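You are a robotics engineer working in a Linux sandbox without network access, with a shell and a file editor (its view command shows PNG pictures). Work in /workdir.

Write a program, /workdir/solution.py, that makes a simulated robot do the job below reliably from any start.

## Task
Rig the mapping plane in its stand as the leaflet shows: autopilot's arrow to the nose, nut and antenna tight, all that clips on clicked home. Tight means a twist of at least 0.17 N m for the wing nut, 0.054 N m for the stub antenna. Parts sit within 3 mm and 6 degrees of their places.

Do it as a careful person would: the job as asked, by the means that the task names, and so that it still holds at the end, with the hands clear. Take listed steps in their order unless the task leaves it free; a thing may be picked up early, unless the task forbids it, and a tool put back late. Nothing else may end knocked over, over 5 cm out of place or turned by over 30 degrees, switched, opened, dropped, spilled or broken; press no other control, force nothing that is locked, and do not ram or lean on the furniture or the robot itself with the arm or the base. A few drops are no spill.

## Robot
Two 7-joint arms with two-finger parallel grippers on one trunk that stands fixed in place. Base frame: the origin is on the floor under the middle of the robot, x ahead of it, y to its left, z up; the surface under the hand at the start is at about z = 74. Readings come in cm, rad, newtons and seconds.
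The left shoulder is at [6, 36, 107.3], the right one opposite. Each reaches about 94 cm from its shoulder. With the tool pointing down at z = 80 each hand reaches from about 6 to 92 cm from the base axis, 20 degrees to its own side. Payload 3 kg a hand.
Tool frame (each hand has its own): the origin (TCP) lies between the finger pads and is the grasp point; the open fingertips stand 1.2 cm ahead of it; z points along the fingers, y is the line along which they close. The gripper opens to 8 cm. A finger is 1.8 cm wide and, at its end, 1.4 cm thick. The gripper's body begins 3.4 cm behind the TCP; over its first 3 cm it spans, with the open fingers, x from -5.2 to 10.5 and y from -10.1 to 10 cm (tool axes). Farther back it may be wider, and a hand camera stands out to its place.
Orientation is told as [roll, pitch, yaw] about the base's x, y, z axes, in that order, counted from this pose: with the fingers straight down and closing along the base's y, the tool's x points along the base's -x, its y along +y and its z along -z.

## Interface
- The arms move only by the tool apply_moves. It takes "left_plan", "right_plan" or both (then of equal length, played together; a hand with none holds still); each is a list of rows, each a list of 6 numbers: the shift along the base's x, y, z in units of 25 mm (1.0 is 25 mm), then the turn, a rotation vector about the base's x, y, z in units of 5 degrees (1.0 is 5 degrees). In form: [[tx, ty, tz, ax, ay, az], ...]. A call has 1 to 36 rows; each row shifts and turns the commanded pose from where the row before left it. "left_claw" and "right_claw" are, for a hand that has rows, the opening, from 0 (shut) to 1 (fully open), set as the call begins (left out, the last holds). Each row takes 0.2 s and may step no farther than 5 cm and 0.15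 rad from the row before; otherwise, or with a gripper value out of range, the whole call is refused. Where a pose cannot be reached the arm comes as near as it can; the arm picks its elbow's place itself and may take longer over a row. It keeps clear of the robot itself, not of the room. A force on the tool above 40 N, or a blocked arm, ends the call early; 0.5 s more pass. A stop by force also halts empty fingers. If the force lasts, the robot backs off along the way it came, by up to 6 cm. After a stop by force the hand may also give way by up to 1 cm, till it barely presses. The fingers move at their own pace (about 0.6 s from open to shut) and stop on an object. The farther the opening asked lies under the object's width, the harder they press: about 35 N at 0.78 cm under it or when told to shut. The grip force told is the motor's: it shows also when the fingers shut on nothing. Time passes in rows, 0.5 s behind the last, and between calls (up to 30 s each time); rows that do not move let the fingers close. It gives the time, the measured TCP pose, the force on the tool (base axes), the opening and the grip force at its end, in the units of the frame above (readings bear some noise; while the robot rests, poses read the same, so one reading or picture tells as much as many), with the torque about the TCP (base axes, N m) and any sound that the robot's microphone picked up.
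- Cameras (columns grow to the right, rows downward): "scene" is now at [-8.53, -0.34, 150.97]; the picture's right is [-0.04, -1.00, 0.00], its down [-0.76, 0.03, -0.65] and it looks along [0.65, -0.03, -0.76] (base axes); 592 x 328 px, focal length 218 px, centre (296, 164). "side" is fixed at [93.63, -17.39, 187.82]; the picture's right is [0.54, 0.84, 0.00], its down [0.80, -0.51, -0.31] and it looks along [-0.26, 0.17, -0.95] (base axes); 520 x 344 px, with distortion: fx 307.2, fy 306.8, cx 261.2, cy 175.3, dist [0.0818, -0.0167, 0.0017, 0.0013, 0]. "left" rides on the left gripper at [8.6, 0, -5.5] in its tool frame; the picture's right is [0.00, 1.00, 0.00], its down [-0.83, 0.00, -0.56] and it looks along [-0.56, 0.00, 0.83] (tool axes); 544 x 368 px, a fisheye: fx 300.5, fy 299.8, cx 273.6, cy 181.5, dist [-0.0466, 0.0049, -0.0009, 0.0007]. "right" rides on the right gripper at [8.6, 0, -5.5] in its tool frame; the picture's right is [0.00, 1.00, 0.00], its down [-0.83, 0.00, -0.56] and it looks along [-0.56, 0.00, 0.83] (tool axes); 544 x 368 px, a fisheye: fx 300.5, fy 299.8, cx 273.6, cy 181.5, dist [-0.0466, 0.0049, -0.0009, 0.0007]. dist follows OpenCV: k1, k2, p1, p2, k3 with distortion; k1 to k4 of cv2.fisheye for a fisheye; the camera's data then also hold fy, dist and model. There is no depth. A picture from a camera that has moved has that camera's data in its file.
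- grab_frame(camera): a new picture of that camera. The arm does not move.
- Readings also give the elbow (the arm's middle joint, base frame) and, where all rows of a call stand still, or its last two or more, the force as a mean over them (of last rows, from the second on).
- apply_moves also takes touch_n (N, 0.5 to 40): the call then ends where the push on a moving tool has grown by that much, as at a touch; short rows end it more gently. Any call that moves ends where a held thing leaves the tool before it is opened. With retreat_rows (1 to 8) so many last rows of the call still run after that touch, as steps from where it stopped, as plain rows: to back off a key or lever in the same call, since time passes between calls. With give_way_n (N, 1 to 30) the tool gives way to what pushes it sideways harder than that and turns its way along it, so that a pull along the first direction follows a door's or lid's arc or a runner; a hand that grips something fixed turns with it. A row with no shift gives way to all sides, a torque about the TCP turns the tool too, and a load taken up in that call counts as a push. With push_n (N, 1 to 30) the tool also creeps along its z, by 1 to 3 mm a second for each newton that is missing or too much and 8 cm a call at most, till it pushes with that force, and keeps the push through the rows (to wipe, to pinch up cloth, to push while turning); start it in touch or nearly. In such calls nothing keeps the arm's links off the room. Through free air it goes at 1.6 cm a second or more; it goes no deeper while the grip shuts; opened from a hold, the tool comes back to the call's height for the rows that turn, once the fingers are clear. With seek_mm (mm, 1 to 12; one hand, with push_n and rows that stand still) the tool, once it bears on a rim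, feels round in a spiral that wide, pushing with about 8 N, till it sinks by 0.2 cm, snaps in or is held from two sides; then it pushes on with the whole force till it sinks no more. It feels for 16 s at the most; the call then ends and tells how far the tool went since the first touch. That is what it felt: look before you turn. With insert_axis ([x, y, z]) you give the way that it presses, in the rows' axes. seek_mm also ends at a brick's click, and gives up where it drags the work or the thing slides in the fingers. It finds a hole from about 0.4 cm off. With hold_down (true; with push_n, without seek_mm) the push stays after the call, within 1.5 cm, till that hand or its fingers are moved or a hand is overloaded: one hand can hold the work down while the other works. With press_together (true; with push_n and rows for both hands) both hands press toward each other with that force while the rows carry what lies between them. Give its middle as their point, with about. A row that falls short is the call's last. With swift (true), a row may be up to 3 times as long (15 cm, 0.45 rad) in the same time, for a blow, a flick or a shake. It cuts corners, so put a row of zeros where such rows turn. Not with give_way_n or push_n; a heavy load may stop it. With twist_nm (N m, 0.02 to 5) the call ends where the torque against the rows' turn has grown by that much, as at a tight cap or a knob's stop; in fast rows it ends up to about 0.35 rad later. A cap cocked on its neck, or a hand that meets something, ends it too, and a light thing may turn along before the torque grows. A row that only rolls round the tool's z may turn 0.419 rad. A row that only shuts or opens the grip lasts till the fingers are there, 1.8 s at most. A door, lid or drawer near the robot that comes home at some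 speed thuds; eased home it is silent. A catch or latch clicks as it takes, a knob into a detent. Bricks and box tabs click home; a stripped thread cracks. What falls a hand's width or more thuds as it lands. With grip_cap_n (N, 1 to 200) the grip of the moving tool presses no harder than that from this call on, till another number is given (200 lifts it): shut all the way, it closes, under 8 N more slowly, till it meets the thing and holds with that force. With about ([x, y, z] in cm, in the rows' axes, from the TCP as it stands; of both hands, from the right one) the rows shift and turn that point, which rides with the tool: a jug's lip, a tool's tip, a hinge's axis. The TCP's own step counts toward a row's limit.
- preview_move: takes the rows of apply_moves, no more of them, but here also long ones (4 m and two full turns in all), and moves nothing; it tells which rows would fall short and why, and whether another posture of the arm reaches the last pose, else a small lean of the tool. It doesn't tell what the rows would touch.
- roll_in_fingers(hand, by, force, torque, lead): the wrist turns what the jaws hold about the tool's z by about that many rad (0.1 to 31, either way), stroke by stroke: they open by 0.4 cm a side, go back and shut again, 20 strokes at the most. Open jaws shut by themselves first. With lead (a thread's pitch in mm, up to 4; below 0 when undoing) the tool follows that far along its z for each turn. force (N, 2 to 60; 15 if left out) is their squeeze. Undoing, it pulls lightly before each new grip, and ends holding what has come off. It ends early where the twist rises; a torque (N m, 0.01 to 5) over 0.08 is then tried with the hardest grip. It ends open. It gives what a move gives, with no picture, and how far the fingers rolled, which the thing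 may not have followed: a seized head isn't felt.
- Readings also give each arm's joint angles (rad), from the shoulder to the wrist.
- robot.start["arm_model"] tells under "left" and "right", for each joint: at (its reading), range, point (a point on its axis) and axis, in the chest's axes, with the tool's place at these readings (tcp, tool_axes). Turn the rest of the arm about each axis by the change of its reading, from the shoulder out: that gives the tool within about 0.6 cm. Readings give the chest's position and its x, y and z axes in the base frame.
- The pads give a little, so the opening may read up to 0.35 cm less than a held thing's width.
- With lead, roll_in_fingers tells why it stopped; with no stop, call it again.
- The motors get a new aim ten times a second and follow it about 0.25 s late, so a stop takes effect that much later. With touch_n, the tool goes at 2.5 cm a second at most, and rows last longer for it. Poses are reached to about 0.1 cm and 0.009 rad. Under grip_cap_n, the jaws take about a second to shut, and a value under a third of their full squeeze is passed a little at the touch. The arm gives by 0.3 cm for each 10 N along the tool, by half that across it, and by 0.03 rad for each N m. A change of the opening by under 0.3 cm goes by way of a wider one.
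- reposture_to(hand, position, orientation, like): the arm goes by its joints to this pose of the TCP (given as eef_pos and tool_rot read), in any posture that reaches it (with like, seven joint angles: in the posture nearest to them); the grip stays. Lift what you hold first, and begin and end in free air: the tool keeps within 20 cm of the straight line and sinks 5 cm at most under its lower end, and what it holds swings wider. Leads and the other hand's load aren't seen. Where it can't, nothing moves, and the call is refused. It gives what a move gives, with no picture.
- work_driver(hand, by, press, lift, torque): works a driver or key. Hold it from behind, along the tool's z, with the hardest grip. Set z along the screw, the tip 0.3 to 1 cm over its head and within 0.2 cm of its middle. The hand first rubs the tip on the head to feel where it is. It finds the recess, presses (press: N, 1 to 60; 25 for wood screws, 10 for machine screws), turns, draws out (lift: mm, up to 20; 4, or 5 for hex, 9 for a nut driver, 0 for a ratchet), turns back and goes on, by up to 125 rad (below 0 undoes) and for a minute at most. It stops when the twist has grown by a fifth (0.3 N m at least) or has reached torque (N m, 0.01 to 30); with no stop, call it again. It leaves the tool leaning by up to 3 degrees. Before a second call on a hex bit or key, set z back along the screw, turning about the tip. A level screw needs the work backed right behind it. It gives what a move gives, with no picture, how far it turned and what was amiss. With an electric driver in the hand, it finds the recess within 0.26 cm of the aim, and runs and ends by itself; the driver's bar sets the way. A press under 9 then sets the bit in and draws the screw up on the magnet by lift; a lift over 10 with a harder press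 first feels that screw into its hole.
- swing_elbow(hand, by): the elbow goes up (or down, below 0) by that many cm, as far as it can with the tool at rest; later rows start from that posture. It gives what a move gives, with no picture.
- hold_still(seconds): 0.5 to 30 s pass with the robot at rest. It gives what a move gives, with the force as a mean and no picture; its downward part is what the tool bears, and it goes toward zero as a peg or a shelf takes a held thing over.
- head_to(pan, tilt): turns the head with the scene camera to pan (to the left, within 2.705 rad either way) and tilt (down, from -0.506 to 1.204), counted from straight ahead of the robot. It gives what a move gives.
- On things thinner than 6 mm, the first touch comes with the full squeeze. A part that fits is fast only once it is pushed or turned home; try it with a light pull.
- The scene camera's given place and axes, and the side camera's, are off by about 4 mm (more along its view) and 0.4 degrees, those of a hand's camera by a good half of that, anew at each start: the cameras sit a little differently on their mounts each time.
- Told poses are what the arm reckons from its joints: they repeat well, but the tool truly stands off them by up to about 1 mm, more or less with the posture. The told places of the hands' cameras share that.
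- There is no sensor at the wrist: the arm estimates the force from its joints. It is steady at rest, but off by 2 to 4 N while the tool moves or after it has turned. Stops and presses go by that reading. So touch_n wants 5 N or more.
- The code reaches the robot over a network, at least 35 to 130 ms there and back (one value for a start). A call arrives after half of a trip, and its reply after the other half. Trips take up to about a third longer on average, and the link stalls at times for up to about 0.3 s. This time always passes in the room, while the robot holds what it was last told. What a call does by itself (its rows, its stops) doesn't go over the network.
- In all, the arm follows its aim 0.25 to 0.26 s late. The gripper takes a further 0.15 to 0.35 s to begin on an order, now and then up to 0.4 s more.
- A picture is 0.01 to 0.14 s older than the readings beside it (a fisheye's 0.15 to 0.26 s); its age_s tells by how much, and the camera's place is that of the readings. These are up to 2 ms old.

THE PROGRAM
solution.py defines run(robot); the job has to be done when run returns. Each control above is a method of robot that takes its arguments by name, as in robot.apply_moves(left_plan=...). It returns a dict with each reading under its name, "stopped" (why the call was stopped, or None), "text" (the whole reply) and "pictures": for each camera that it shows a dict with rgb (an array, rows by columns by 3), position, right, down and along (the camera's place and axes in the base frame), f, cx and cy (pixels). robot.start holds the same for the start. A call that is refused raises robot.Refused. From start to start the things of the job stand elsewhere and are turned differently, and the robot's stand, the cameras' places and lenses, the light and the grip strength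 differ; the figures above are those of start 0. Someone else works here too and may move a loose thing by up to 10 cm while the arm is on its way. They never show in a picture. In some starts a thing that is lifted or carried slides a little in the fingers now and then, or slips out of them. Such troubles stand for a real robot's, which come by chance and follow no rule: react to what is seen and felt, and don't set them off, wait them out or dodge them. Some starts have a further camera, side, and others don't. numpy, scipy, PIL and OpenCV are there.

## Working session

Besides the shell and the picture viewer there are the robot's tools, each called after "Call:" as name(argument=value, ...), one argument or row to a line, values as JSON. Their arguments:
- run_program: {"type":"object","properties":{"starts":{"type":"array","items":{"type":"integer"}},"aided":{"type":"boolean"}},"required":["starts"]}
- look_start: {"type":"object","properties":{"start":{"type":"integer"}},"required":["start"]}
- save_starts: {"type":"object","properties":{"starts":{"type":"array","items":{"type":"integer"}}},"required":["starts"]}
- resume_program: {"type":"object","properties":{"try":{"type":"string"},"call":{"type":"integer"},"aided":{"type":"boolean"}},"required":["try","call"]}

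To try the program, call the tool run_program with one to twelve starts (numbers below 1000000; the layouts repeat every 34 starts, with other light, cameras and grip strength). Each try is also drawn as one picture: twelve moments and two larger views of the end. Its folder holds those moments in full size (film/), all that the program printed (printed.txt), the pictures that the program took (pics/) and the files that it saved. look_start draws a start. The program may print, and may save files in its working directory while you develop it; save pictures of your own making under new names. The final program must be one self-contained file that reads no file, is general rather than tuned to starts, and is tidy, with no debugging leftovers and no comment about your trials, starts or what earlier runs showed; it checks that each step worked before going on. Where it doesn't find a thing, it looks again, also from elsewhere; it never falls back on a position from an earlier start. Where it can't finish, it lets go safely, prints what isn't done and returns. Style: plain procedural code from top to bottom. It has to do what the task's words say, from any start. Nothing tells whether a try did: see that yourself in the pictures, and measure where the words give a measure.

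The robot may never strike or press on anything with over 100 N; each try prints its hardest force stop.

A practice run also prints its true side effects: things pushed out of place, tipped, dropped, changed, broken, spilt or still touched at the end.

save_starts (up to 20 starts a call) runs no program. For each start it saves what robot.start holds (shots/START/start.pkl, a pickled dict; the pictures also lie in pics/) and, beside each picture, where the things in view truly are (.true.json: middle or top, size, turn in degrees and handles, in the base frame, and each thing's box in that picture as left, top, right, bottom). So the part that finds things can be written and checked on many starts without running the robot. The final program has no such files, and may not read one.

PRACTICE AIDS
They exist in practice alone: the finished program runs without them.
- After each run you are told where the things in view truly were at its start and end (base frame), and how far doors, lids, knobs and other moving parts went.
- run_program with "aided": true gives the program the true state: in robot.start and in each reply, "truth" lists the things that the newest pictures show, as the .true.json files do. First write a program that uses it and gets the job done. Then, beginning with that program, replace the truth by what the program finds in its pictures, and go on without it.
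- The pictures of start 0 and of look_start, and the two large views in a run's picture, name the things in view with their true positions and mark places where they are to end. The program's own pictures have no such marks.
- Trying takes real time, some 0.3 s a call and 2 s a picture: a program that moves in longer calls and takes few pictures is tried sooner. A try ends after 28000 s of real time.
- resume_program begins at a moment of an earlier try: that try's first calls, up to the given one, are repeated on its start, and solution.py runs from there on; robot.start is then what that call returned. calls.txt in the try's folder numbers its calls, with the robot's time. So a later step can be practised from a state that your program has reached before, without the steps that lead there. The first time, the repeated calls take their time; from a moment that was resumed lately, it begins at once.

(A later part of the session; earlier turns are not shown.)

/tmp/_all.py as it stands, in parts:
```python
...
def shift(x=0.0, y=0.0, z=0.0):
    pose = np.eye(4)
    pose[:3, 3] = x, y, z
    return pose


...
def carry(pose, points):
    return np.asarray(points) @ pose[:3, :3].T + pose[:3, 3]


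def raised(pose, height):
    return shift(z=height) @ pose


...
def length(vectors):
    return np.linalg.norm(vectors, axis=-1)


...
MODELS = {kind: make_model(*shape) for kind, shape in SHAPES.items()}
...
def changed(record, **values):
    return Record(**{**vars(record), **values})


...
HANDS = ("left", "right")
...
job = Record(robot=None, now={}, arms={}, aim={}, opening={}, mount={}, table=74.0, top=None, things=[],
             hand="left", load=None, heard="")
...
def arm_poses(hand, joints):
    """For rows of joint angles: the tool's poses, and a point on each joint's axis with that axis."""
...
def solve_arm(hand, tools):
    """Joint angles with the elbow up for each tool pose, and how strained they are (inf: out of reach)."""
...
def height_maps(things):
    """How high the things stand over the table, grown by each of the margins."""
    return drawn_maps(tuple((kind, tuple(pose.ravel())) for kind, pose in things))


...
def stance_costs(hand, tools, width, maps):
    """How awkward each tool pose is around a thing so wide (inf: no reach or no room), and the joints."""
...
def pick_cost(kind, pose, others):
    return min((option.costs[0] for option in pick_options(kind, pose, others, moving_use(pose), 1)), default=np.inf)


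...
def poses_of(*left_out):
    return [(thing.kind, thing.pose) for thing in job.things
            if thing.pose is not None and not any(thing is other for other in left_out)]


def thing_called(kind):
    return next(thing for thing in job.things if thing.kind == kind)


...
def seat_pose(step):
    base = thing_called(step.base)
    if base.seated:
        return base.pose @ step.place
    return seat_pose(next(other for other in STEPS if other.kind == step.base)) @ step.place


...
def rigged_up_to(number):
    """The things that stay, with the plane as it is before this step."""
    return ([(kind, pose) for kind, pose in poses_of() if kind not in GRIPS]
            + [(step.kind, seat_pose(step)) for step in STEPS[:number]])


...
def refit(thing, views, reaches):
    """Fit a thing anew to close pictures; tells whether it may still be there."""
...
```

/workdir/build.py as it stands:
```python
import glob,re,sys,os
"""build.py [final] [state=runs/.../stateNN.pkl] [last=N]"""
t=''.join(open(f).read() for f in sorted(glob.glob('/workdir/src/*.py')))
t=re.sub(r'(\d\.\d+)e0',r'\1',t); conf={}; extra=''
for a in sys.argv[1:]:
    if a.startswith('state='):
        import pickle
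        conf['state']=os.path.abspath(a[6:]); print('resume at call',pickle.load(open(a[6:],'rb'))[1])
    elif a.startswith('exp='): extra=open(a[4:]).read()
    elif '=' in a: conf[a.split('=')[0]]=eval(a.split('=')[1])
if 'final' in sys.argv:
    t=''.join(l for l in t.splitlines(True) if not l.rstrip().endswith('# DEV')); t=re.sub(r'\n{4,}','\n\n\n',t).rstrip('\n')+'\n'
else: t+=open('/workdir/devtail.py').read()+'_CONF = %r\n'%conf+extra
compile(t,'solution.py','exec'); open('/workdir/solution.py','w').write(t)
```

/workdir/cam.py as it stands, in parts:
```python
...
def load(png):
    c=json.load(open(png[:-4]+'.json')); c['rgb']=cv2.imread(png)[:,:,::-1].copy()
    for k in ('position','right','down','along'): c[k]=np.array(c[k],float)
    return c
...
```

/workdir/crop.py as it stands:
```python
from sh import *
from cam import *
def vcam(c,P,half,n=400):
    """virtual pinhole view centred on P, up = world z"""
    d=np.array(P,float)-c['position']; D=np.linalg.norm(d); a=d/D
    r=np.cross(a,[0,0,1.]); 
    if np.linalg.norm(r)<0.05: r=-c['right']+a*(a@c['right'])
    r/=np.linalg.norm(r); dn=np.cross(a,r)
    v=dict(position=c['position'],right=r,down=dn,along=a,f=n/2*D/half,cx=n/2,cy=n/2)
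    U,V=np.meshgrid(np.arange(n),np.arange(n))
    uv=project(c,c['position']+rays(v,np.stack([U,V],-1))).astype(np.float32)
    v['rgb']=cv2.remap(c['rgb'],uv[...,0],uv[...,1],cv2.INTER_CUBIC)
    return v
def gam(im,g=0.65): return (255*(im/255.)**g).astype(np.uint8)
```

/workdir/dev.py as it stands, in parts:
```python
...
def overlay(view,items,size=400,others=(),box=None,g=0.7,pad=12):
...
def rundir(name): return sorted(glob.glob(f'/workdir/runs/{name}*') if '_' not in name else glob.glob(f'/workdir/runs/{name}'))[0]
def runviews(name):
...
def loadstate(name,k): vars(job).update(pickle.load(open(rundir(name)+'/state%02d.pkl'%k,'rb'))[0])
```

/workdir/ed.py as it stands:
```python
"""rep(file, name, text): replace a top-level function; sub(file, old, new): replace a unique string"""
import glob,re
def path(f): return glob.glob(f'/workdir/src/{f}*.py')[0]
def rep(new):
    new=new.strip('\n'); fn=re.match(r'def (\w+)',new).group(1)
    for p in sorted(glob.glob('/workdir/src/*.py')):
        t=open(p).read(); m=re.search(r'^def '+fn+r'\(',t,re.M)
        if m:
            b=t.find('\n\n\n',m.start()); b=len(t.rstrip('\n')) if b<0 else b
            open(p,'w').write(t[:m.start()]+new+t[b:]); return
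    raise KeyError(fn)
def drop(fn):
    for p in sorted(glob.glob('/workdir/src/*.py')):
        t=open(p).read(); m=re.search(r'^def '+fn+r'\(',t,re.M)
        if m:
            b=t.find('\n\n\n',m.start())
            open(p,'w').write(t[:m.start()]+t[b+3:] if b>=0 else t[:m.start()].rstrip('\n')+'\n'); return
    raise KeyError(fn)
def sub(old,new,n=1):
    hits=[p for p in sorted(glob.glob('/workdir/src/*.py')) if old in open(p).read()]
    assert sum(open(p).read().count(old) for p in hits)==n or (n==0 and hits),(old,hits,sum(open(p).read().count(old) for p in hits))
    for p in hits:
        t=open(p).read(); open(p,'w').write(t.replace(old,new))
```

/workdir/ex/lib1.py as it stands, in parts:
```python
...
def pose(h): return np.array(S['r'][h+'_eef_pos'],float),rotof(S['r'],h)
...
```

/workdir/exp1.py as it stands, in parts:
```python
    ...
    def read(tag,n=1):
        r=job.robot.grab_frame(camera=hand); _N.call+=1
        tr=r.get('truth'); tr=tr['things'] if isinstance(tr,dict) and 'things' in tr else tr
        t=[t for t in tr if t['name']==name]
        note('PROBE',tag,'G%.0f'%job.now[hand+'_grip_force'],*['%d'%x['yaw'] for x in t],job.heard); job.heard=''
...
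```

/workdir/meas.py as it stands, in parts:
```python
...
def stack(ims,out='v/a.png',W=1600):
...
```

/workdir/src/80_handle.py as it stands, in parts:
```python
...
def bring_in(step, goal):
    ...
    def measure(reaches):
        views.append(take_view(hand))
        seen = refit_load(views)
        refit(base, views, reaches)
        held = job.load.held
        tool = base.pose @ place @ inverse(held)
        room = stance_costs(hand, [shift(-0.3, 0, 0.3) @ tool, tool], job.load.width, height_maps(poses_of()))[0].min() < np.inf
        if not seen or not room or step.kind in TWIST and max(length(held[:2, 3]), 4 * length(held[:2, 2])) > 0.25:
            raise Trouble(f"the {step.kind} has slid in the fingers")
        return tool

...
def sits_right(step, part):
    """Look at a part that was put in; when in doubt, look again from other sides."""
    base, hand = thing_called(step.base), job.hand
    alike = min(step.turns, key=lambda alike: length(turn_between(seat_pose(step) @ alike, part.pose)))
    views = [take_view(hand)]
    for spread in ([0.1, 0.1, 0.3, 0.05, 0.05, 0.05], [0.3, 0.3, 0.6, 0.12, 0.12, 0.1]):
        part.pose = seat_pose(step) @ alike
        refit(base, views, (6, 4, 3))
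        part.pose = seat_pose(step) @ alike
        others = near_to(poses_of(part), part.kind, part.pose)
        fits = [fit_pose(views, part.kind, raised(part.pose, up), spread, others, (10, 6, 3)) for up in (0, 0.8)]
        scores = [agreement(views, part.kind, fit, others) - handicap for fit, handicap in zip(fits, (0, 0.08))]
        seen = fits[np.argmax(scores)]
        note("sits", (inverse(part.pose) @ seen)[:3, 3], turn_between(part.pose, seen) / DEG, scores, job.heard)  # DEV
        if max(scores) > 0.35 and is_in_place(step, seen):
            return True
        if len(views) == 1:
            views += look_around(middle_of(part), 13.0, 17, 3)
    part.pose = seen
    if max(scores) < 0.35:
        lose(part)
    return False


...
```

```bash
cd /workdir && cat > e9.py <<'EOF'
from ed import *
sub('''        room = stance_costs(hand, [shift(-0.3, 0, 0.3) @ tool, tool], job.load.width, height_maps(poses_of()))[0].min() < np.inf
''','''        room = stance_costs(hand, [shift(-0.3, 0, 0.3) @ tool, tool], job.load.width,
                            height_maps(poses_of())[[0, 0, 1, 2]])[0].min() < np.inf
''')
sub('''        part.pose = seat_pose(step) @ alike
        refit(base, views, (6, 4, 3))
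        part.pose''','''        refit(base, views, (6, 4, 3))
        part.pose''')
EOF
python e9.py && python build.py
```

```text
(no output)
```

Call:
run_program(
  starts=[27],
)

```text
start 27: the program ran to its end; ended at 1847 s after 840 calls; force stops 0; side effects: none; picture: runs/012_start27/film.png
truly, at the start (base frame, cm): plane battery middle [57.4, 17.2, 75.7], turned -3.0 degrees; mapping camera middle [53.8, 27.1, 75.7], turned -88.0 degrees; autopilot middle [63.3, 9.8, 75.6], turned 48.0 degrees; red-banded wing middle [81.6, -38.4, 76.4], turned -104.0 degrees; wing servo middle [71.3, 32.5, 75.4], turned -82.0 degrees; green-banded wing middle [70.1, 41.6, 76.7], turned -177.0 degrees; wing servo middle [92.0, 33.2, 75.4], turned -104.0 degrees; wing clamp middle [80.7, -8.9, 74.4], turned 77.0 degrees; tailplane middle [92.4, -38.2, 74.4], turned 125.0 degrees; bay hatch middle [85.6, 16.7, 75.6], turned -130.0 degrees; gps puck middle [48.6, 21.9, 74.7], turned 162.0 degrees; wing nut middle [77.9, 31.7, 74.8], turned -90.0 degrees; tail fin middle [52.9, -41.9, 78.1], turned -103.0 degrees; stub antenna middle [88.9, -16.6, 77.0], turned -179.0 degrees; motor pod middle [61.8, -16.2, 75.7], turned -155.0 degrees; motor pod middle [59.7, -29.9, 75.7], turned -93.0 degrees
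truly, at the end (base frame, cm): plane battery middle [54.7, 0.1, 80.1], turned -91.0 degrees; mapping camera middle [59.6, 0.0, 80.1], turned -90.0 degrees; autopilot middle [63.2, 0.1, 80.0], turned -90.0 degrees; red-banded wing middle [70.0, -14.2, 83.7], turned -92.0 degrees; wing servo middle [69.3, -16.5, 85.3], turned 88.0 degrees; green-banded wing middle [70.3, 14.3, 83.7], turned -90.0 degrees; wing servo middle [69.7, 16.5, 85.3], turned 90.0 degrees; wing clamp middle [70.4, 0.0, 84.2], turned 89.0 degrees; tailplane middle [90.7, -37.4, 74.4], turned 124.0 degrees; bay hatch middle [58.4, 0.1, 81.9], turned -90.0 degrees; gps puck middle [58.4, 0.1, 83.4], turned 126.0 degrees; wing nut middle [70.4, 0.0, 85.3], turned -130.0 degrees; tail fin middle [52.9, -41.9, 78.1], turned -103.0 degrees; stub antenna middle [65.9, -52.2, 77.0], turned 31.0 degrees; motor pod middle [68.0, 9.2, 85.6], turned -90.0 degrees; motor pod middle [67.8, -9.1, 85.6], turned -92.0 degrees
Stopped: there is no way to get at the tailplane. Not done: tailplane, fin, antenna
```

```bash
cd /workdir; grep -v "^  #\|^  view\|^refit\|^above\|^miss" runs/012_start27/log.txt | sed 's/ tight .*//' | cut -c1-170 | head -190
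```

```text
survey {'rest': [0.75, 0.08, 0.07]}
==== step 0 battery call 18 cpu 6 real 38
pick battery left cost 1.47 [0.00 0.00 2.95] w 3.20  tilt 0.03 to [54.79 -0.01 78.42] lean 0.20 0.31
joints off [-0.45 0.05 0.48 -0.01 -0.27 0.02 0.18]
in hand battery wide [-0.02 -0.01 -0.04] [0.33 -0.02 -0.07] 0.86
in hand battery wide [-0.01 -0.02 -0.05] [0.43 0.45 -0.01] 0.81
touch [0.03 -0.02 -0.03]
sits [0.01 0.05 0.09] [0.34 -0.44 -0.14] (0.90 0.81) 
==== step 1 camera call 39 cpu 7 real 94
pick camera left cost 1.62 [0.00 0.00 2.95] w 3.60  tilt 8.00 to [59.61 0.07 78.35] lean 0.23 0.27
joints off [0.57 0.03 -0.57 -0.00 0.15 0.01 -0.11]
in hand camera wide [-0.03 -0.00 0.00] [0.39 -0.22 -0.23] 0.95
in hand camera wide [-0.02 -0.00 -0.02] [0.33 -0.37 -0.30] 0.90
touch [0.01 -0.05 -0.01]
sits [0.10 0.06 0.01] [-0.56 1.00 -0.08] (0.87 0.79) 
==== step 2 autopilot call 59 cpu 8 real 132
pick autopilot right cost -0.65 [0.00 0.00 3.35] w 3.00  tilt 30.00 to [54.00 14.00 74.00] lean 0.10 0.00
in hand autopilot wide [-0.05 -0.00 -0.01] [0.02 0.70 0.28] 0.91
set down share 1 leaning 0.00 unsure False
pick autopilot right cost 1.57 [0.00 0.00 3.35] w 3.00  tilt 0.01 to [63.15 -0.04 78.34] lean 0.12 0.32
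joints off [-0.37 0.06 0.45 -0.01 -0.35 0.04 0.20]
in hand autopilot wide [-0.00 -0.00 0.13] [0.07 1.41 0.07] 0.83
in hand autopilot wide [-0.02 -0.01 0.14] [0.20 1.49 0.26] 0.82
SLID
touch [0.03 0.06 0.04]
sits [0.03 -0.00 0.07] [0.63 -0.92 -0.20] (0.83 0.76) 
==== step 3 hatch call 95 cpu 9 real 211
pick antenna right cost -1.39 [0.00 0.00 4.95] w 1.10  tilt 24.00 to [66.00 -52.00 74.00] lean 0.29 0.00
in hand antenna wide [0.14 -0.02 -0.16] [1.25 -0.89 0.66] 0.88
set down share 1 leaning 0.00 unsure False
pick winglet right cost -1.79 [0.50 0.00 3.05] w 0.50  tilt 8.00 to [53.68 14.23 74.00] lean 0.11 0.00
in hand winglet wide [0.03 0.00 -0.06] [0.30 -0.81 -0.06] 0.81
set down share 1 leaning 0.00 unsure False
slide clamp right [2.49 -6.01 0.00] tilt 26.97
mended [-0.08 -0.22 -0.53] [0.10 -0.29 0.03]
slid 0.96
pick hatch left cost 1.06 [2.50 0.00 1.55] w 5.60  tilt 8.00 to [58.47 0.08 80.27] lean 0.06 0.31
in hand hatch wide [-0.07 0.00 -0.00] [-0.00 0.43 -0.13] 0.97
in hand hatch wide [-0.07 -0.00 -0.01] [-0.02 0.34 -0.08] 0.97
touch [0.06 0.02 -0.17]
sits [-0.07 -0.02 -0.14] [-0.07 -0.91 0.08] (0.85 0.77) heard: snap
==== step 4 gps call 157 cpu 34 real 395
pick gps right cost 1.72 [0.00 0.00 1.10] w 3.20  tilt 0.01 to [58.37 -0.07 82.64] lean 0.08 0.37
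joints off [0.93 -0.27 -0.71 -0.04 -0.57 0.20 0.55]
in hand gps wide [0.05 -0.01 -0.06] [-0.66 -0.32 -0.02] 0.95
in hand gps wide [0.05 -0.00 -0.07] [-0.63 -0.28 -0.03] 0.94
touch [-0.03 -0.01 0.02]
sits [-0.02 0.04 -0.02] [1.97 -1.23 -0.35] (0.89 0.80) heard: snap
==== step 5 green wing call 178 cpu 35 real 443
pick green wing left cost 0.37 [-0.60 9.20 2.25] w 2.30  tilt 0.19 to [70.37 -0.08 82.60] lean 0.40 0.37
in hand green wing wide [0.01 -0.00 -0.01] [-0.01 -0.07 -0.00] 0.80
in hand green wing wide [0.01 -0.00 -0.01] [-0.00 -0.06 -0.00] 0.84
touch [0.04 0.02 -0.06]
sits [-0.04 -0.01 0.02] [-0.23 -0.25 -0.14] (0.88 0.79) 
==== step 6 red wing call 198 cpu 36 real 490
slide red wing right [2.49 6.01 0.00] tilt 19.91
joints off [0.46 -0.05 -0.38 -0.01 -0.27 0.04 0.25]
mended [-0.11 0.06 -0.46] [-0.06 -0.16 -0.06]
slid 0.91
pick clamp right cost 1.12 [0.00 0.00 1.02] w 7.60  tilt 16.00 to [78.00 -56.00 74.00] lean 0.21 0.00
in hand clamp wide [-0.04 0.00 -0.03] [-0.04 -0.06 -0.02] 0.79
set down share 1 leaning 0.00 unsure False
slide red wing right [0.00 2.00 0.00] tilt 8.00
mended [-0.15 0.05 -0.51] [-0.37 -0.18 0.06]
slid 0.88
slide red wing right [0.00 2.00 0.00] tilt 8.00
mended [-0.16 -0.01 -0.63] [-0.19 -0.21 0.08]
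slid 0.89
slide red wing right [0.00 2.00 0.00] tilt 14.39
mended [-0.13 0.01 -0.47] [-0.09 -0.09 -0.02]
slid 0.79
slide red wing right [-0.77 -1.85 0.00] tilt 0.00
mended [-0.17 -0.10 -0.47] [0.12 -0.31 0.00]
slid 0.86
pick pod right cost -1.19 [0.30 0.00 2.17] w 2.40  tilt 16.00 to [55.73 -16.15 74.00] lean 0.16 0.00
in hand pod wide [0.01 0.01 -0.08] [-0.20 -0.09 0.30] 0.75
set down share 1 leaning 0.00 unsure False
pick winglet right cost -2.54 [0.50 0.00 3.05] w 0.50  tilt 8.00 to [55.62 -55.90 74.00] lean 0.22 0.00
joints off [0.55 0.06 -0.56 -0.01 0.28 0.03 -0.20]
in hand winglet wide [-0.17 -0.00 -0.01] [0.24 5.72 -0.06] 0.65
SLID
set down share 1 leaning 0.00 unsure False
pick red wing right cost 0.26 [-0.60 -9.20 2.25] w 2.30  tilt 8.01 to [70.50 -0.08 82.59] lean 8.18 0.37
joints off [-0.32 0.08 0.51 -0.03 -0.50 0.07 0.21]
in hand red wing wide [-0.04 -0.01 -0.02] [0.06 -0.12 0.03] 0.80
in hand red wing wide [-0.01 -0.01 -0.02] [0.05 -0.21 -0.04] 0.70
touch [0.07 0.05 0.04]
sits [0.02 0.00 0.08] [0.10 -0.64 -0.10] (0.88 0.80) 
==== step 7 clamp call 326 cpu 220 real 1006
pick clamp right cost 1.28 [0.00 0.00 1.02] w 5.40  tilt 0.12 to [70.49 0.15 83.75] lean 0.12 0.37
joints off [0.33 0.07 -0.49 -0.02 0.45 0.06 -0.22]
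in hand clamp wide [-0.03 0.00 -0.01] [-0.07 0.11 0.07] 0.95
in hand clamp wide [-0.03 0.00 -0.01] [-0.06 0.05 0.05] 0.96
touch [0.00 -0.03 -0.01]
sits [0.01 -0.02 0.03] [0.06 0.17 0.02] (0.89 0.81) 
==== step 8 nut call 346 cpu 221 real 1054
pick nut left cost 2.40 [0.00 0.00 1.15] w 2.50  tilt 0.07 to [70.58 0.09 84.58] lean 0.15 0.30
in hand nut wide [0.03 -0.01 -0.04] [0.30 2.32 0.02] 0.92
in hand nut wide [0.06 -0.01 -0.05] [0.19 2.63 0.05] 0.87
touch [0.01 -0.00 0.49]
sits [-0.02 0.01 -0.10] [1.56 -1.74 -0.07] (0.94 0.85) 
==== step 9 servo call 374 cpu 222 real 1464
pick servo left cost 2.99 [0.00 0.00 1.95] w 1.20  tilt 24.00 to [69.90 16.41 83.98] lean 0.11 0.37
joints off [-0.35 0.07 0.57 0.01 -0.38 0.02 0.19]
in hand servo wide [0.05 -0.00 -0.09] [-0.22 -0.24 0.26] 0.87
in hand servo wide [0.04 -0.00 -0.08] [-0.02 -0.22 0.21] 0.89
touch [-0.02 0.02 -0.07]
sits [0.08 0.02 0.00] [0.42 -1.81 0.40] (0.89 0.48) 
==== step 10 servo call 394 cpu 222 real 1523
pick servo left cost -1.35 [0.00 0.00 1.95] w 2.30  tilt 36.00 to [66.00 40.00 74.00] lean 0.09 0.00
in hand servo wide [0.03 0.00 0.08] [0.10 12.79 -0.22] 0.78
SLID
set down share 0 leaning 11.09 unsure False
pick servo left cost 1.71 [0.00 0.00 1.95] w 1.20  tilt 16.00 to [69.92 -16.34 83.92] lean 0.13 0.37
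joints off [0.46 0.06 -0.51 0.01 0.31 -0.02 -0.20]
in hand servo wide [0.05 -0.00 -0.12] [0.33 0.04 -0.40] 0.60
in hand servo wide [0.09 -0.01 -0.12] [0.54 1.33 -0.10] 0.59
touch [0.02 -0.03 -0.15]
sits [0.01 0.03 -0.02] [-0.15 0.26 0.19] (0.87 0.80) 
==== step 11 pod call 431 cpu 224 real 1618
pick pod left cost 0.58 [-0.40 0.00 2.17] w 2.40  tilt 0.01 to [70.02 9.24 83.97] lean 0.05 0.16
in hand pod wide [0.03 -0.00 -0.02] [0.19 0.36 -0.11] 0.65
in hand pod wide [0.01 -0.01 -0.01] [0.23 0.17 -0.11] 0.65
touch [0.03 0.02 0.46]
seek [0.01 0.04 -0.02]
sits [0.02 -0.00 -0.09] [0.42 -0.29 0.20] (0.79 0.71) heard: snap
==== step 12 pod call 451 cpu 225 real 1673
pick pod right cost 0.96 [-0.40 0.00 2.17] w 2.40  tilt 0.13 to [69.99 -9.16 83.96] lean 0.13 0.27
joints off [0.46 -0.06 -0.38 -0.00 -0.27 0.04 0.25]
in hand pod wide [0.06 0.01 -0.06] [0.18 0.40 0.55] 0.66
in hand pod wide [0.04 0.01 -0.05] [-0.04 0.31 0.46] 0.69
touch [-0.01 -0.02 -0.10]
sits [0.02 0.05 -0.07] [0.49 -0.44 -0.18] (0.82 0.74) heard: snap
==== step 13 winglet call 472 cpu 226 real 1725
pick winglet left cost 0.70 [0.50 0.00 3.05] w 0.50  tilt 0.05 to [70.06 26.60 83.85] lean 0.07 0.49
joints off [-0.60 0.05 0.60 -0.01 -0.25 0.02 0.18]
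in hand winglet wide [-0.01 -0.00 -0.02] [0.34 -2.18 -0.12] 0.64
in hand winglet wide [-0.04 -0.00 -0.17] [0.42 6.13 -0.30] 0.63
SLID
touch [-0.06 -0.02 0.73]
seek [-0.14 0.02 0.15]
sits [-0.08 -0.01 -0.05] [0.11 1.74 0.16] (0.70 0.59) heard: snap
==== step 14 winglet call 494 cpu 226 real 1786
pick winglet right cost 0.37 [0.50 0.00 3.05] w 0.50  tilt 0.03 to [69.95 -26.51 84.05] lean 0.04 0.26
joints off [0.46 -0.06 -0.39 -0.01 -0.26 0.04 0.25]
in hand winglet wide [-0.12 -0.00 -0.04] [0.38 6.62 0.33] 0.63
SLID
in hand winglet wide [-0.03 -0.00 0.02] [0.18 1.78 0.31] 0.61
touch [0.07 -0.01 0.81]
seek [-0.24 0.05 0.11]
sits [-0.11 0.00 -0.05] [-0.19 1.97 -0.11] (0.69 0.61) heard: snap
==== step 15 tailplane call 516 cpu 227 real 1860
slide tailplane right [-8.31 3.44 0.00] tilt 16.00
joints off [-0.22 0.06 0.42 -0.05 -0.46 0.07 0.16]
slid 0.98
slide tailplane right [-8.31 3.44 0.00] tilt 16.00
mended [-0.15 -0.01 -0.30] [-0.09 -0.16 -0.13]
slid 0.98
slide tailplane right [-6.01 2.49 0.00] tilt 16.00
slid 0.98
slide tailplane right [-6.01 2.49 0.00] tilt 16.00
slid 0.98
slide tailplane right [-6.01 2.49 0.00] tilt 16.00
mended [-0.11 -0.11 -0.24] [-0.22 -0.42 0.03]
mended [-0.11 -0.12 -0.24] [-0.00 -0.11 -0.11]
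slid 0.98
slide tailplane right [-6.01 2.49 0.00] tilt 16.00
slid 0.98
slide tailplane right [-6.01 2.49 0.00] tilt 16.00
slid 0.98
slide tailplane right [-6.01 2.49 0.00] tilt 16.00
slid 0.98
slide tailplane right [-6.01 2.49 0.00] tilt 16.00
slid 0.98
slide tailplane right [-6.01 2.49 0.00] tilt 16.00
mended [-0.12 -0.04 -0.35] [-0.00 -0.17 0.00]
slid 0.98
slide tailplane right [-6.01 2.49 0.00] tilt 16.00
mended [-0.07 0.00 -0.30] [-0.00 -0.17 -0.00]
slid 0.98
slide tailplane right [-6.01 2.49 0.00] tilt 16.00
slid 0.98
slide tailplane right [-6.01 2.49 0.00] tilt 16.00
slid 0.98
slide tailplane right [-6.01 2.49 0.00] tilt 16.00
slid 0.98
slide tailplane right [-6.01 2.49 0.00] tilt 16.00
slid 0.98
slide tailplane right [-6.01 2.49 0.00] tilt 16.00
slid 0.98
```

```bash
cd /workdir && awk '/==== step 15/{f=1} f' runs/012_start27/log.txt | head -36 | cut -c1-260; awk '/==== step 6/{f=1} f' runs/012_start27/log.txt | grep -A12 "^slide" | grep "push_n\|touch_n\|refit red" | head -20 | cut -c1-260
```

```text
==== step 15 tailplane call 516 cpu 227 real 1860
slide tailplane right [-8.31 3.44 0.00] tilt 16.00
  #517 1187s r 27 claw=0.0 [89.83 -37.38 88.15] F [-3.3 6.4 2.9] w 0.00 G17
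joints off [-0.22 0.06 0.42 -0.05 -0.46 0.07 0.16]
  #518 1188s r reposture_to [89.81 -37.36 88.12] F [-4.7 5.5 4.2] w 0.00 G17
  view 134
refit tailplane [0.26 0.09 -0.02] [-0.02 0.01 -0.65] 0.98 seen 1.00
  #520 1190s r 6 [90.00 -37.24 79.11] F [-3.2 5.1 2.8] w 0.00 G17
  view 135
refit tailplane [-0.03 -0.04 -0.05] [-0.07 0.04 -0.00] 0.89 seen 1.00
  #522 1192s r 3 [90.03 -37.23 76.74] F [-3.5 6.4 3.8] w 0.00 G17
  #523 1194s r 10 touch_n=6 [90.03 -37.23 76.24] F [-0.2 0.6 -0.2] w 0.00 G17 | row 9 (right): touch
  #524 1196s r 26 push_n=7 [88.28 -36.84 76.62] F [-1.2 -0.4 -0.3] w 0.00 G17 | the right forearm leant on something, up to 46 N hardest press of base, trunk or arm so far: 45 N row 9 (right): the arm was blocked (forearm on something outside); the commanded p
  #525 1198s r 5 [88.21 -36.86 88.40] F [1.1 0.3 -0.2] w 0.00 G16 | the right forearm leant on something, up to 8 N hardest press of base, trunk or arm so far: 45 N
  #526 1200s r 2 claw=1.0 [88.22 -36.86 88.43] F [0.8 0.7 0.2] w 8.00 G0 | hardest press of base, trunk or arm so far: 45 N
  view 136
slid 0.98
slide tailplane right [-8.31 3.44 0.00] tilt 16.00
  #528 1210s r 6 claw=0.0 [88.73 -36.98 87.93] F [-0.1 -0.9 -0.6] w 0.00 G16 | hardest press of base, trunk or arm so far: 45 N
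  view 137
refit tailplane [0.01 -0.01 0.02] [-0.01 0.02 -0.02] 0.98 seen 1.00
  #530 1212s r 6 [88.74 -36.99 78.93] F [-1.0 0.6 0.0] w 0.00 G17 | hardest press of base, trunk or arm so far: 45 N
  view 138
refit tailplane [-0.03 -0.02 -0.02] [-0.07 0.08 0.04] 0.96 seen 1.00
  #532 1213s r 3 [88.75 -37.02 76.53] F [-0.5 -0.4 1.6] w 0.00 G17 | hardest press of base, trunk or arm so far: 45 N
  #533 1216s r 10 touch_n=6 [88.97 -36.98 76.26] F [-1.6 -0.6 5.0] w 0.00 G16 | the right forearm leant on something, up to 14 N hardest press of base, trunk or arm so far: 45 N
  #534 1217s r 26 push_n=7 [88.74 -37.04 76.57] F [-0.5 -0.4 0.0] w 0.00 G16 | the right forearm leant on something, up to 46 N hardest press of base, trunk or arm so far: 45 N row 3 (right): the arm was blocked (forearm on something outside); the commanded po
  #535 1219s r 5 [88.59 -37.05 88.27] F [0.3 -0.1 -2.1] w 0.00 G16 | the right forearm leant on something, up to 11 N hardest press of base, trunk or arm so far: 45 N
mended [-0.15 -0.01 -0.30] [-0.09 -0.16 -0.13]
  #536 1220s r 1 [88.64 -37.05 88.30] F [0.8 -0.1 -1.7] w 0.00 G16 | hardest press of base, trunk or arm so far: 45 N
  #537 1220s r 2 [88.74 -37.03 88.61] F [1.0 0.0 -1.7] w 0.00 G16 | hardest press of base, trunk or arm so far: 45 N
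  #538 1222s r 2 claw=1.0 [88.74 -37.03 88.60] F [0.9 -0.4 -1.4] w 8.00 G0 | hardest press of base, trunk or arm so far: 45 N
  view 139
slid 0.98
slide tailplane right [-6.01 2.49 0.00] tilt 16.00
  #540 1233s r 6 claw=0.0 [88.71 -36.97 88.10] F [0.2 -0.8 -1.4] w 0.00 G17 | hardest press of base, trunk or arm so far: 45 N
refit red wing [0.06 0.17 0.08] [-0.21 0.13 0.08] 0.87 seen 0.82
refit red wing [-0.03 -0.03 -0.03] [-0.06 -0.16 -0.05] 0.86 seen 0.82
  #206 385s r 10 touch_n=6 [87.41 -24.86 77.11] F [-0.1 0.8 1.5] w 0.00 G15
  #207 390s r 19 push_n=7 [89.98 -18.81 76.93] F [-0.5 -1.6 6.6] w 0.00 G15
refit red wing [0.01 -0.08 -0.02] [0.05 0.19 -0.09] 0.86 seen 0.90
refit red wing [-0.02 -0.01 0.02] [0.04 -0.12 0.01] 0.86 seen 0.90
  #233 486s r 10 touch_n=6 [84.43 -20.36 76.84] F [-0.8 0.7 0.6] w 0.00 G16 | row 8 (right): touch
  #234 488s r 6 push_n=7 [84.53 -18.51 76.80] F [-1.4 -2.0 5.6] w 0.00 G17
refit red wing [0.01 0.01 0.04] [0.00 -0.04 -0.01] 0.88 seen 0.89
refit red wing [0.02 0.03 -0.00] [0.01 -0.04 -0.01] 0.88 seen 0.90
  #245 527s r 10 touch_n=6 [84.79 -18.10 76.81] F [-0.2 -0.7 -0.3] w 0.00 G16 | row 9 (right): touch
  #246 529s r 6 push_n=7 [84.89 -16.16 76.79] F [-1.1 -2.2 8.0] w 0.00 G15
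refit red wing [0.05 0.04 0.03] [-0.05 -0.48 -0.10] 0.76 seen 0.36
refit red wing [0.00 0.02 -0.05] [-0.02 0.18 0.01] 0.86 seen 0.41
  #257 570s r 10 touch_n=6 [85.59 -16.32 76.96] F [0.6 0.0 0.3] w 0.00 G17 | row 9 (right): touch
  #258 572s r 6 push_n=7 [85.60 -14.34 76.92] F [-0.7 -2.0 5.9] w 0.00 G17
refit red wing [0.04 -0.08 -0.11] [-0.14 -0.11 -0.04] 0.92 seen 0.63
refit red wing [-0.02 -0.01 0.02] [0.16 0.31 0.02] 0.92 seen 0.63
  #269 610s r 10 touch_n=6 [80.28 -35.15 76.62] F [0.0 -0.4 0.5] w 0.00 G16 | row 8 (right): touch
  #270 612s r 6 push_n=7 [79.53 -36.92 76.60] F [0.5 2.3 6.3] w 0.00 G16
```

View /workdir/runs/012_start27/film.png

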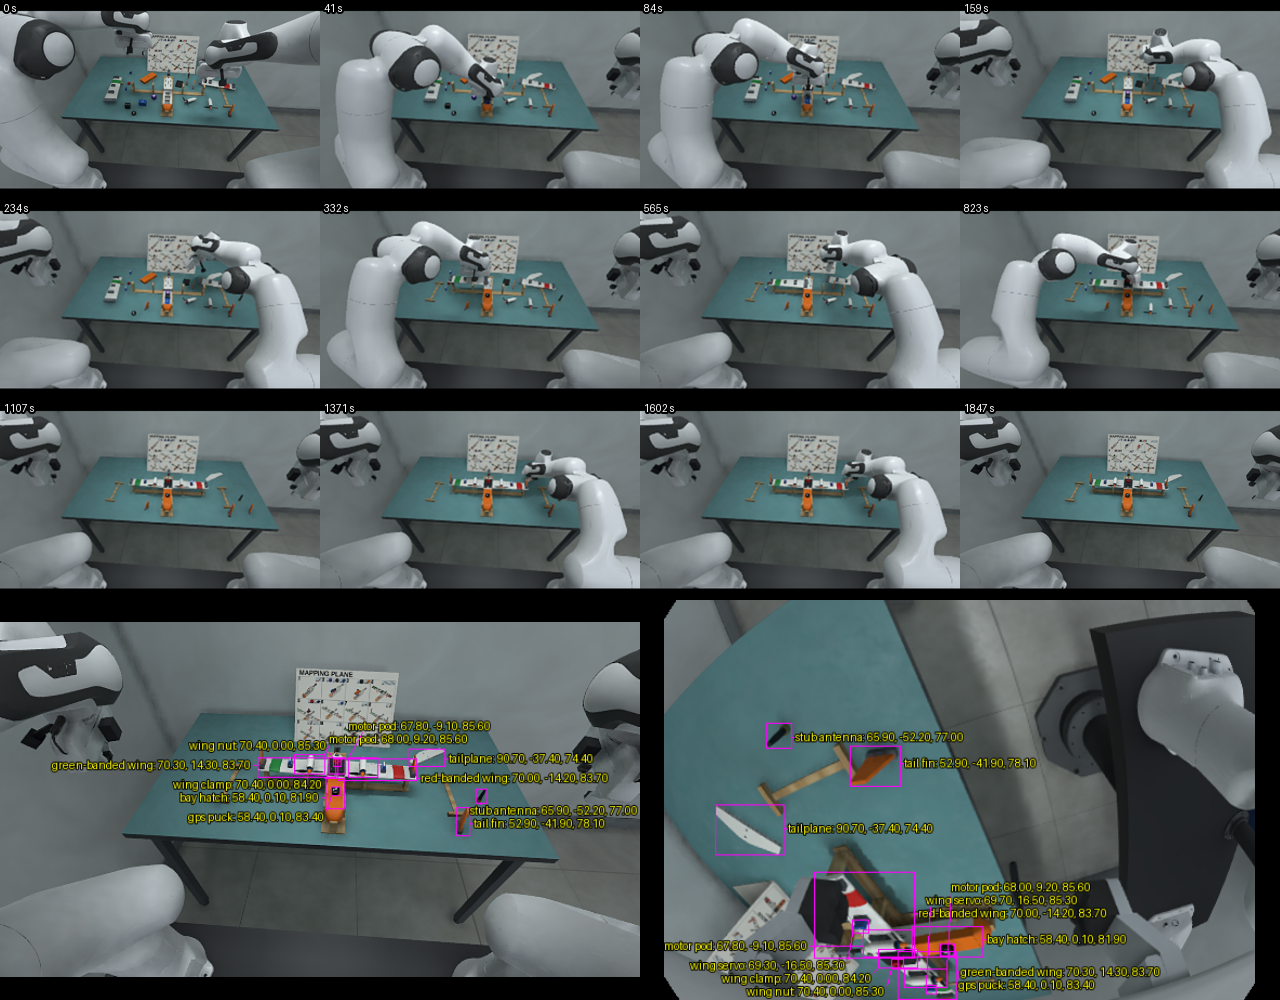

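```bash
cd /workdir && sed -n 530,536p runs/012_start27/calls.txt | cut -c1-300; cat > dbg6.py <<'EOF'
from dev import *
loadstate('012_start27',15)
V=runviews('012_start27')
for n in (135,138):
    T=raised(V[n].tool,-2.7)
    j,s=solve_arm('right',[T]); P,pts,ax=arm_poses('right',j); print(j,s); print(pts[0]); print(ax[0]); print(T)
for h in HANDS:
    a=job.arms[h]; print(h,a.at); print(np.c_[a.points,a.axes]); print(a.tool); print(a.ranges.T)
for k,p in poses_of():
    if k in('winglet','fin'): print(k,carry(p,MODELS[k].corners).max(0),carry(p,MODELS[k].corners).min(0))
EOF
timeout 300 python dbg6.py; ls runs/012_start27/film
```

```text
530 1211.8 s apply_moves
531 1212.0 s grab_frame
532 1213.2 s apply_moves
533 1215.8 s apply_moves
534 1217.1 s apply_moves
535 1218.7 s apply_moves
536 1219.5 s apply_moves
[[-0.015  1.34   0.     0.769  0.003  0.756 -3.143]] [0.682]
[[  6.024 -36.018 107.3  ]
 [  6.024 -36.018 107.3  ]
 [ 36.784 -36.481 114.537]
 [ 38.673 -36.505 106.513]
 [ 75.873 -37.063  93.905]
 [ 75.873 -37.063  93.905]
 [ 87.262 -37.221  86.028]]
[[ 0.     0.     1.   ]
 [ 0.015  1.     0.   ]
 [ 0.973 -0.015  0.229]
 [ 0.015  1.     0.   ]
 [ 0.859 -0.013 -0.513]
 [ 0.016  1.     0.002]
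 [ 0.273 -0.002 -0.962]]
[[  0.962  -0.015   0.273  90.   ]
 [ -0.015  -1.     -0.002 -37.24 ]
 [  0.273  -0.002  -0.962  76.41 ]
 [  0.      0.      0.      1.   ]]
[[-0.007  1.253 -0.     0.937 -0.067  0.679 -2.93 ]] [0.132]
[[  6.024 -36.018 107.3  ]
 [  6.024 -36.018 107.3  ]
 [ 36.042 -36.226 117.183]
 [ 38.621 -36.241 109.353]
 [ 74.681 -36.493  93.774]
 [ 74.681 -36.493  93.774]
 [ 86.037 -36.553  85.848]]
[[ 0.     0.     1.   ]
 [ 0.007  1.     0.   ]
 [ 0.95  -0.006  0.313]
 [ 0.007  1.    -0.   ]
 [ 0.814 -0.006 -0.58 ]
 [-0.032  0.998 -0.055]
 [ 0.27  -0.044 -0.962]]
[[  0.948  -0.171   0.27   88.74 ]
 [ -0.165  -0.985  -0.044 -36.99 ]
 [  0.273  -0.003  -0.962  76.23 ]
 [  0.      0.      0.      1.   ]]
left [ 0.184  0.223  0.084  1.729 -0.02   1.191  0.274]
[[ 6.    36.     0.     0.     0.    -1.   ]
 [ 6.    36.     0.     0.183  0.983  0.   ]
 [12.86  34.73  30.82  -0.217  0.04  -0.975]
 [20.61  32.58  29.01   0.263  0.965 -0.019]
 [57.94  22.27  22.42  -0.894  0.251  0.371]
 [57.94  22.27  22.42   0.27   0.963 -0.   ]
 [66.41  19.89  11.72   0.     0.     1.   ]]
[[-1.   -0.   -0.   66.41]
 [-0.    1.   -0.   19.89]
 [ 0.    0.   -1.    1.72]
 [ 0.    0.    0.    1.  ]]
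[[-2.862 -1.728 -2.862  0.105 -2.862 -0.576 -3.648]
 [ 2.862  1.728  2.862  3.037  2.862  3.124  2.077]]
right [ 0.151 -0.213  0.12   2.403  0.031  0.949  0.248]
[[  6.    -36.      0.      0.      0.      1.   ]
 [  6.    -36.      0.     -0.151   0.989   0.   ]
 [ -0.6   -37.01   30.89   -0.209  -0.032   0.977]
 [  7.16  -34.83   32.62   -0.265   0.964  -0.025]
 [ 42.02  -25.67   17.      0.788   0.201  -0.581]
 [ 42.02  -25.67   17.     -0.247   0.969   0.   ]
 [ 50.56  -23.48    6.32    0.001   0.     -1.   ]]
[[ -1.     -0.002   0.001  50.57 ]
 [ -0.002   1.      0.    -23.48 ]
 [ -0.001   0.     -1.     -3.68 ]
 [  0.      0.      0.      1.   ]]
[[-2.862 -1.728 -2.862  0.105 -2.862 -0.576 -3.648]
 [ 2.862  1.728  2.862  3.037  2.862  3.124  2.077]]
fin [ 55.334 -40.626  82.093] [ 50.114 -43.189  73.991]
winglet [72.83  27.159 89.237] [68.115 25.963 83.898]
winglet [ 72.736 -25.924  89.379] [ 68.039 -27.087  84.046]
00_0s.png
01_41s.png
02_84s.png
03_159s.png
04_234s.png
05_332s.png
06_565s.png
07_823s.png
08_1107s.png
09_1371s.png
10_1602s.png
11_1847s.png
```

```bash
cd /workdir && grep -B1 -A1 "^in hand \(winglet\|autopilot\)" runs/012_start27/log.txt | grep -v "^--\|refit\|#" | cut -c1-170; cat > dbg6.py <<'EOF'
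from dev import *
import re
loadstate('012_start27',15)
V=runviews('012_start27')
L=open(rundir('012_start27')+'/log.txt').read()
ns=[int(n) for n in re.findall(r'view (\d+)\nin hand winglet',L)]
ims=[]
for n in ns[2:6]:
    v=V[n]; l=v.load; ims.append(overlay(changed(v,load=[]),l,size=330))
stack(ims)
part=thing_called('tailplane')
print(pick_cost(part.kind,part.pose,poses_of(part)),[pick_cost(part.kind,part.pose,rigged_up_to(n)) for n in (0,6,7,14,15)])
EOF
timeout 300 python dbg6.py; grep -n "def stack" -A12 meas.py
```

```text
  view 25
in hand autopilot wide [-0.05 -0.00 -0.01] [0.02 0.70 0.28] 0.91 tight [-0.01 -0.00 -0.03] [-0.01 0.67 0.05] 0.89
set down share 1 leaning 0.00 unsure False
  view 29
in hand autopilot wide [-0.00 -0.00 0.13] [0.07 1.41 0.07] 0.83 tight [-0.00 -0.00 0.12] [0.02 1.37 0.01] 0.83
  view 30
in hand autopilot wide [-0.02 -0.01 0.14] [0.20 1.49 0.26] 0.82 tight [-0.01 -0.00 0.13] [0.04 1.47 0.03] 0.82
SLID
  view 38
in hand winglet wide [0.03 0.00 -0.06] [0.30 -0.81 -0.06] 0.81 tight [0.00 0.00 -0.04] [0.22 -0.57 0.01] 0.81
set down share 1 leaning 0.00 unsure False
  view 83
in hand winglet wide [-0.17 -0.00 -0.01] [0.24 5.72 -0.06] 0.65 tight [-0.02 -0.00 -0.12] [0.21 2.58 -0.08] 0.64
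SLID
  view 126
in hand winglet wide [-0.01 -0.00 -0.02] [0.34 -2.18 -0.12] 0.64 tight [-0.01 -0.00 -0.03] [0.28 -2.01 -0.11] 0.64
  view 127
in hand winglet wide [-0.04 -0.00 -0.17] [0.42 6.13 -0.30] 0.63 tight [-0.01 -0.00 -0.19] [0.29 4.28 -0.18] 0.62
SLID
  view 131
in hand winglet wide [-0.12 -0.00 -0.04] [0.38 6.62 0.33] 0.63 tight [-0.01 0.00 -0.18] [0.20 4.71 0.03] 0.59
SLID
  view 132
in hand winglet wide [-0.03 -0.00 0.02] [0.18 1.78 0.31] 0.61 tight [-0.00 0.00 0.00] [0.05 1.11 0.08] 0.60
inf [inf, inf, inf, inf, inf]
24:def stack(ims,out='v/a.png',W=1600):
25-    rows=[];cur=[];w=0
26-    for i in ims:
27-        if w+i.shape[1]>W and cur: rows.append(cur);cur=[];w=0
28-        cur.append(i);w+=i.shape[1]+3
29-    rows.append(cur); o=np.zeros((sum(max(i.shape[0] for i in r)+3 for r in rows),max(sum(i.shape[1]+3 for i in r) for r in rows),3),np.uint8);y=0
30-    for r in rows:
31-        x=0
32-        for i in r: o[y:y+i.shape[0],x:x+i.shape[1]]=i;x+=i.shape[1]+3
33-        y+=max(i.shape[0] for i in r)+3
34-    cv2.imwrite(out,o[:,:,::-1])
35-def tool(c,h):
36-    T=np.eye(4); T[:3,:3]=Rot.from_euler('xyz',c['state'][h+'_tool_rot']).as_matrix()@np.diag([-1.,1,-1]); T[:3,3]=c['state'][h+'_eef_pos']; return T
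```

View /workdir/v/a.png

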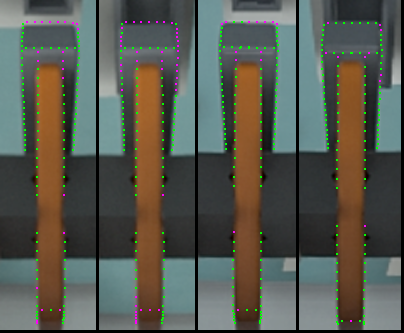

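```bash
cd /workdir && cat > dbg6.py <<'EOF'
from dev import *
import re
loadstate('011_start17',15)
V=runviews('011_start17')
L=open(rundir('011_start17')+'/log.txt').read()
ims=[]
for kind in ('winglet','fin'):
    n=int(re.findall(r'view (\d+)\nexamined '+kind,L)[0])
    vs=[V[k] for k in range(n-3,n+1)]
    eye=np.mean([v.pose[:3,3] for v in vs],0)
    p=min((p for k,p in V[n+1].things if k==kind and p is not None),key=lambda p:length(p[:2,3]-eye[:2]))
    for v in vs: ims.append(overlay(v,[(kind,p)],size=380))
stack(ims)
EOF
timeout 300 python dbg6.py; sed -n 1,40p dims.py | cut -c1-220
```

```text
from dev import *
import dev
SRC='/workdir/src/20_models.py'
LIT=re.compile(r'-?\d+\.\d+e0')
def fitdims(fn,obs,mounts=None,sig=0.15,iters=(6,4,3,3),write=True,msig=0,loose=0.03):
    """obs: list of Record(kind,pose,spread,views,others)"""
    text=open(SRC).read(); a=text.index('def '+fn+'('); b=text.index('\n\n\n',a); body=text[a:b]
    x0=np.array([float(m) for m in LIT.findall(body)]); x=x0.copy(); n=len(x)
    def fill(x,f='(%r)'):
        it=iter(x); return LIT.sub(lambda m:f%float(next(it)),body)
    def shape(x,kind):
        g=dict(vars(dev)); exec(fill(x),g)
        return g[fn](*{'green wing':(1,GREEN),'red wing':(-1,RED)}.get(kind,()))
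    cor=lambda s:np.vstack([p for _,p in list(s[0])+list(s[1])])
    kinds={o.kind for o in obs}; p0=[o.pose.copy() for o in obs]; macc=np.zeros(12)
    for reach in iters:
        D={}
        for k in kinds:
            s=shape(x,k); MODELS[k]=make_model(*s); D[k]=np.stack([(cor(shape(x+1e-3*e,k))-cor(s))/1e-3 for e in np.eye(n)],-1) if n else np.zeros((len(cor(s)),3,0))
        L=[(i,v,c) for i,o in enumerate(obs) for v in o.views for c in [edge_cues(v,o.kind,o.pose,o.others,reach)] if c]
        N=n+12+6*len(obs)+3*len(L); J=[]
        for j,(i,v,c) in enumerate(L):
            o=obs[i]; m=MODELS[o.kind]; A=np.zeros((len(c.index),N)); e=m.edge_ends[c.index]; t=m.edge_part[c.index][:,None,None]
            A[:,:n]=np.einsum('ni,nip->np',c.pull@o.pose[:3,:3],(1-t)*D[o.kind][e[:,0]]+t*D[o.kind][e[:,1]])
            h=n+6*(v.hand=='right'); R=v.tool[:3,:3]
            A[:,h:h+3]=-c.pull@R; A[:,h+3:h+6]=-np.cross(c.points-v.pose[:3,3],c.pull)@R
            k=n+12+6*i; A[:,k:k+3]=c.pull; A[:,k+3:k+6]=np.cross(c.points-o.pose[:3,3],c.pull)
            k=n+12+6*len(obs)+3*j; A[:,k:k+3]=c.pull; J.append(A)
        spread=np.r_[np.full(n,sig),np.tile([.3,.3,.3,.005,.005,.005],2)*(msig+1e-5),np.concatenate([o.spread for o in obs]),np.full(3*len(L),loose)]
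        bias=np.r_[x-x0,macc,np.concatenate([np.r_[o.pose[:3,3]-p[:3,3],turn_between(p,o.pose)] for o,p in zip(obs,p0)]),np.zeros(3*len(L))]
        st,I=solve_cues([c for _,_,c in L],np.vstack(J),spread,bias,reach/2.5)
        x+=st[:n]; macc+=st[n:n+12]
        for i,o in enumerate(obs): o.pose=nudged(o.pose,st[n+12+6*i:][:6],o.pose[:3,3].copy())
        if msig:
            for k,h in enumerate(('left','right')): mounts[h]=nudged(mounts[h],st[n+6*k:][:6],mounts[h][:3,3].copy())
            for o in obs:
                for v in o.views: v.pose=v.tool@mounts[v.hand]
    for k in kinds: MODELS[k]=make_model(*shape(x,k))
    print(fn,'views',len(L),'view offsets rms',st[n+12+6*len(obs):].reshape(-1,3).std(0))
    print('  ',' '.join(f'{a:g}>{b:.2f}' for a,b in zip(x0,x)))
```

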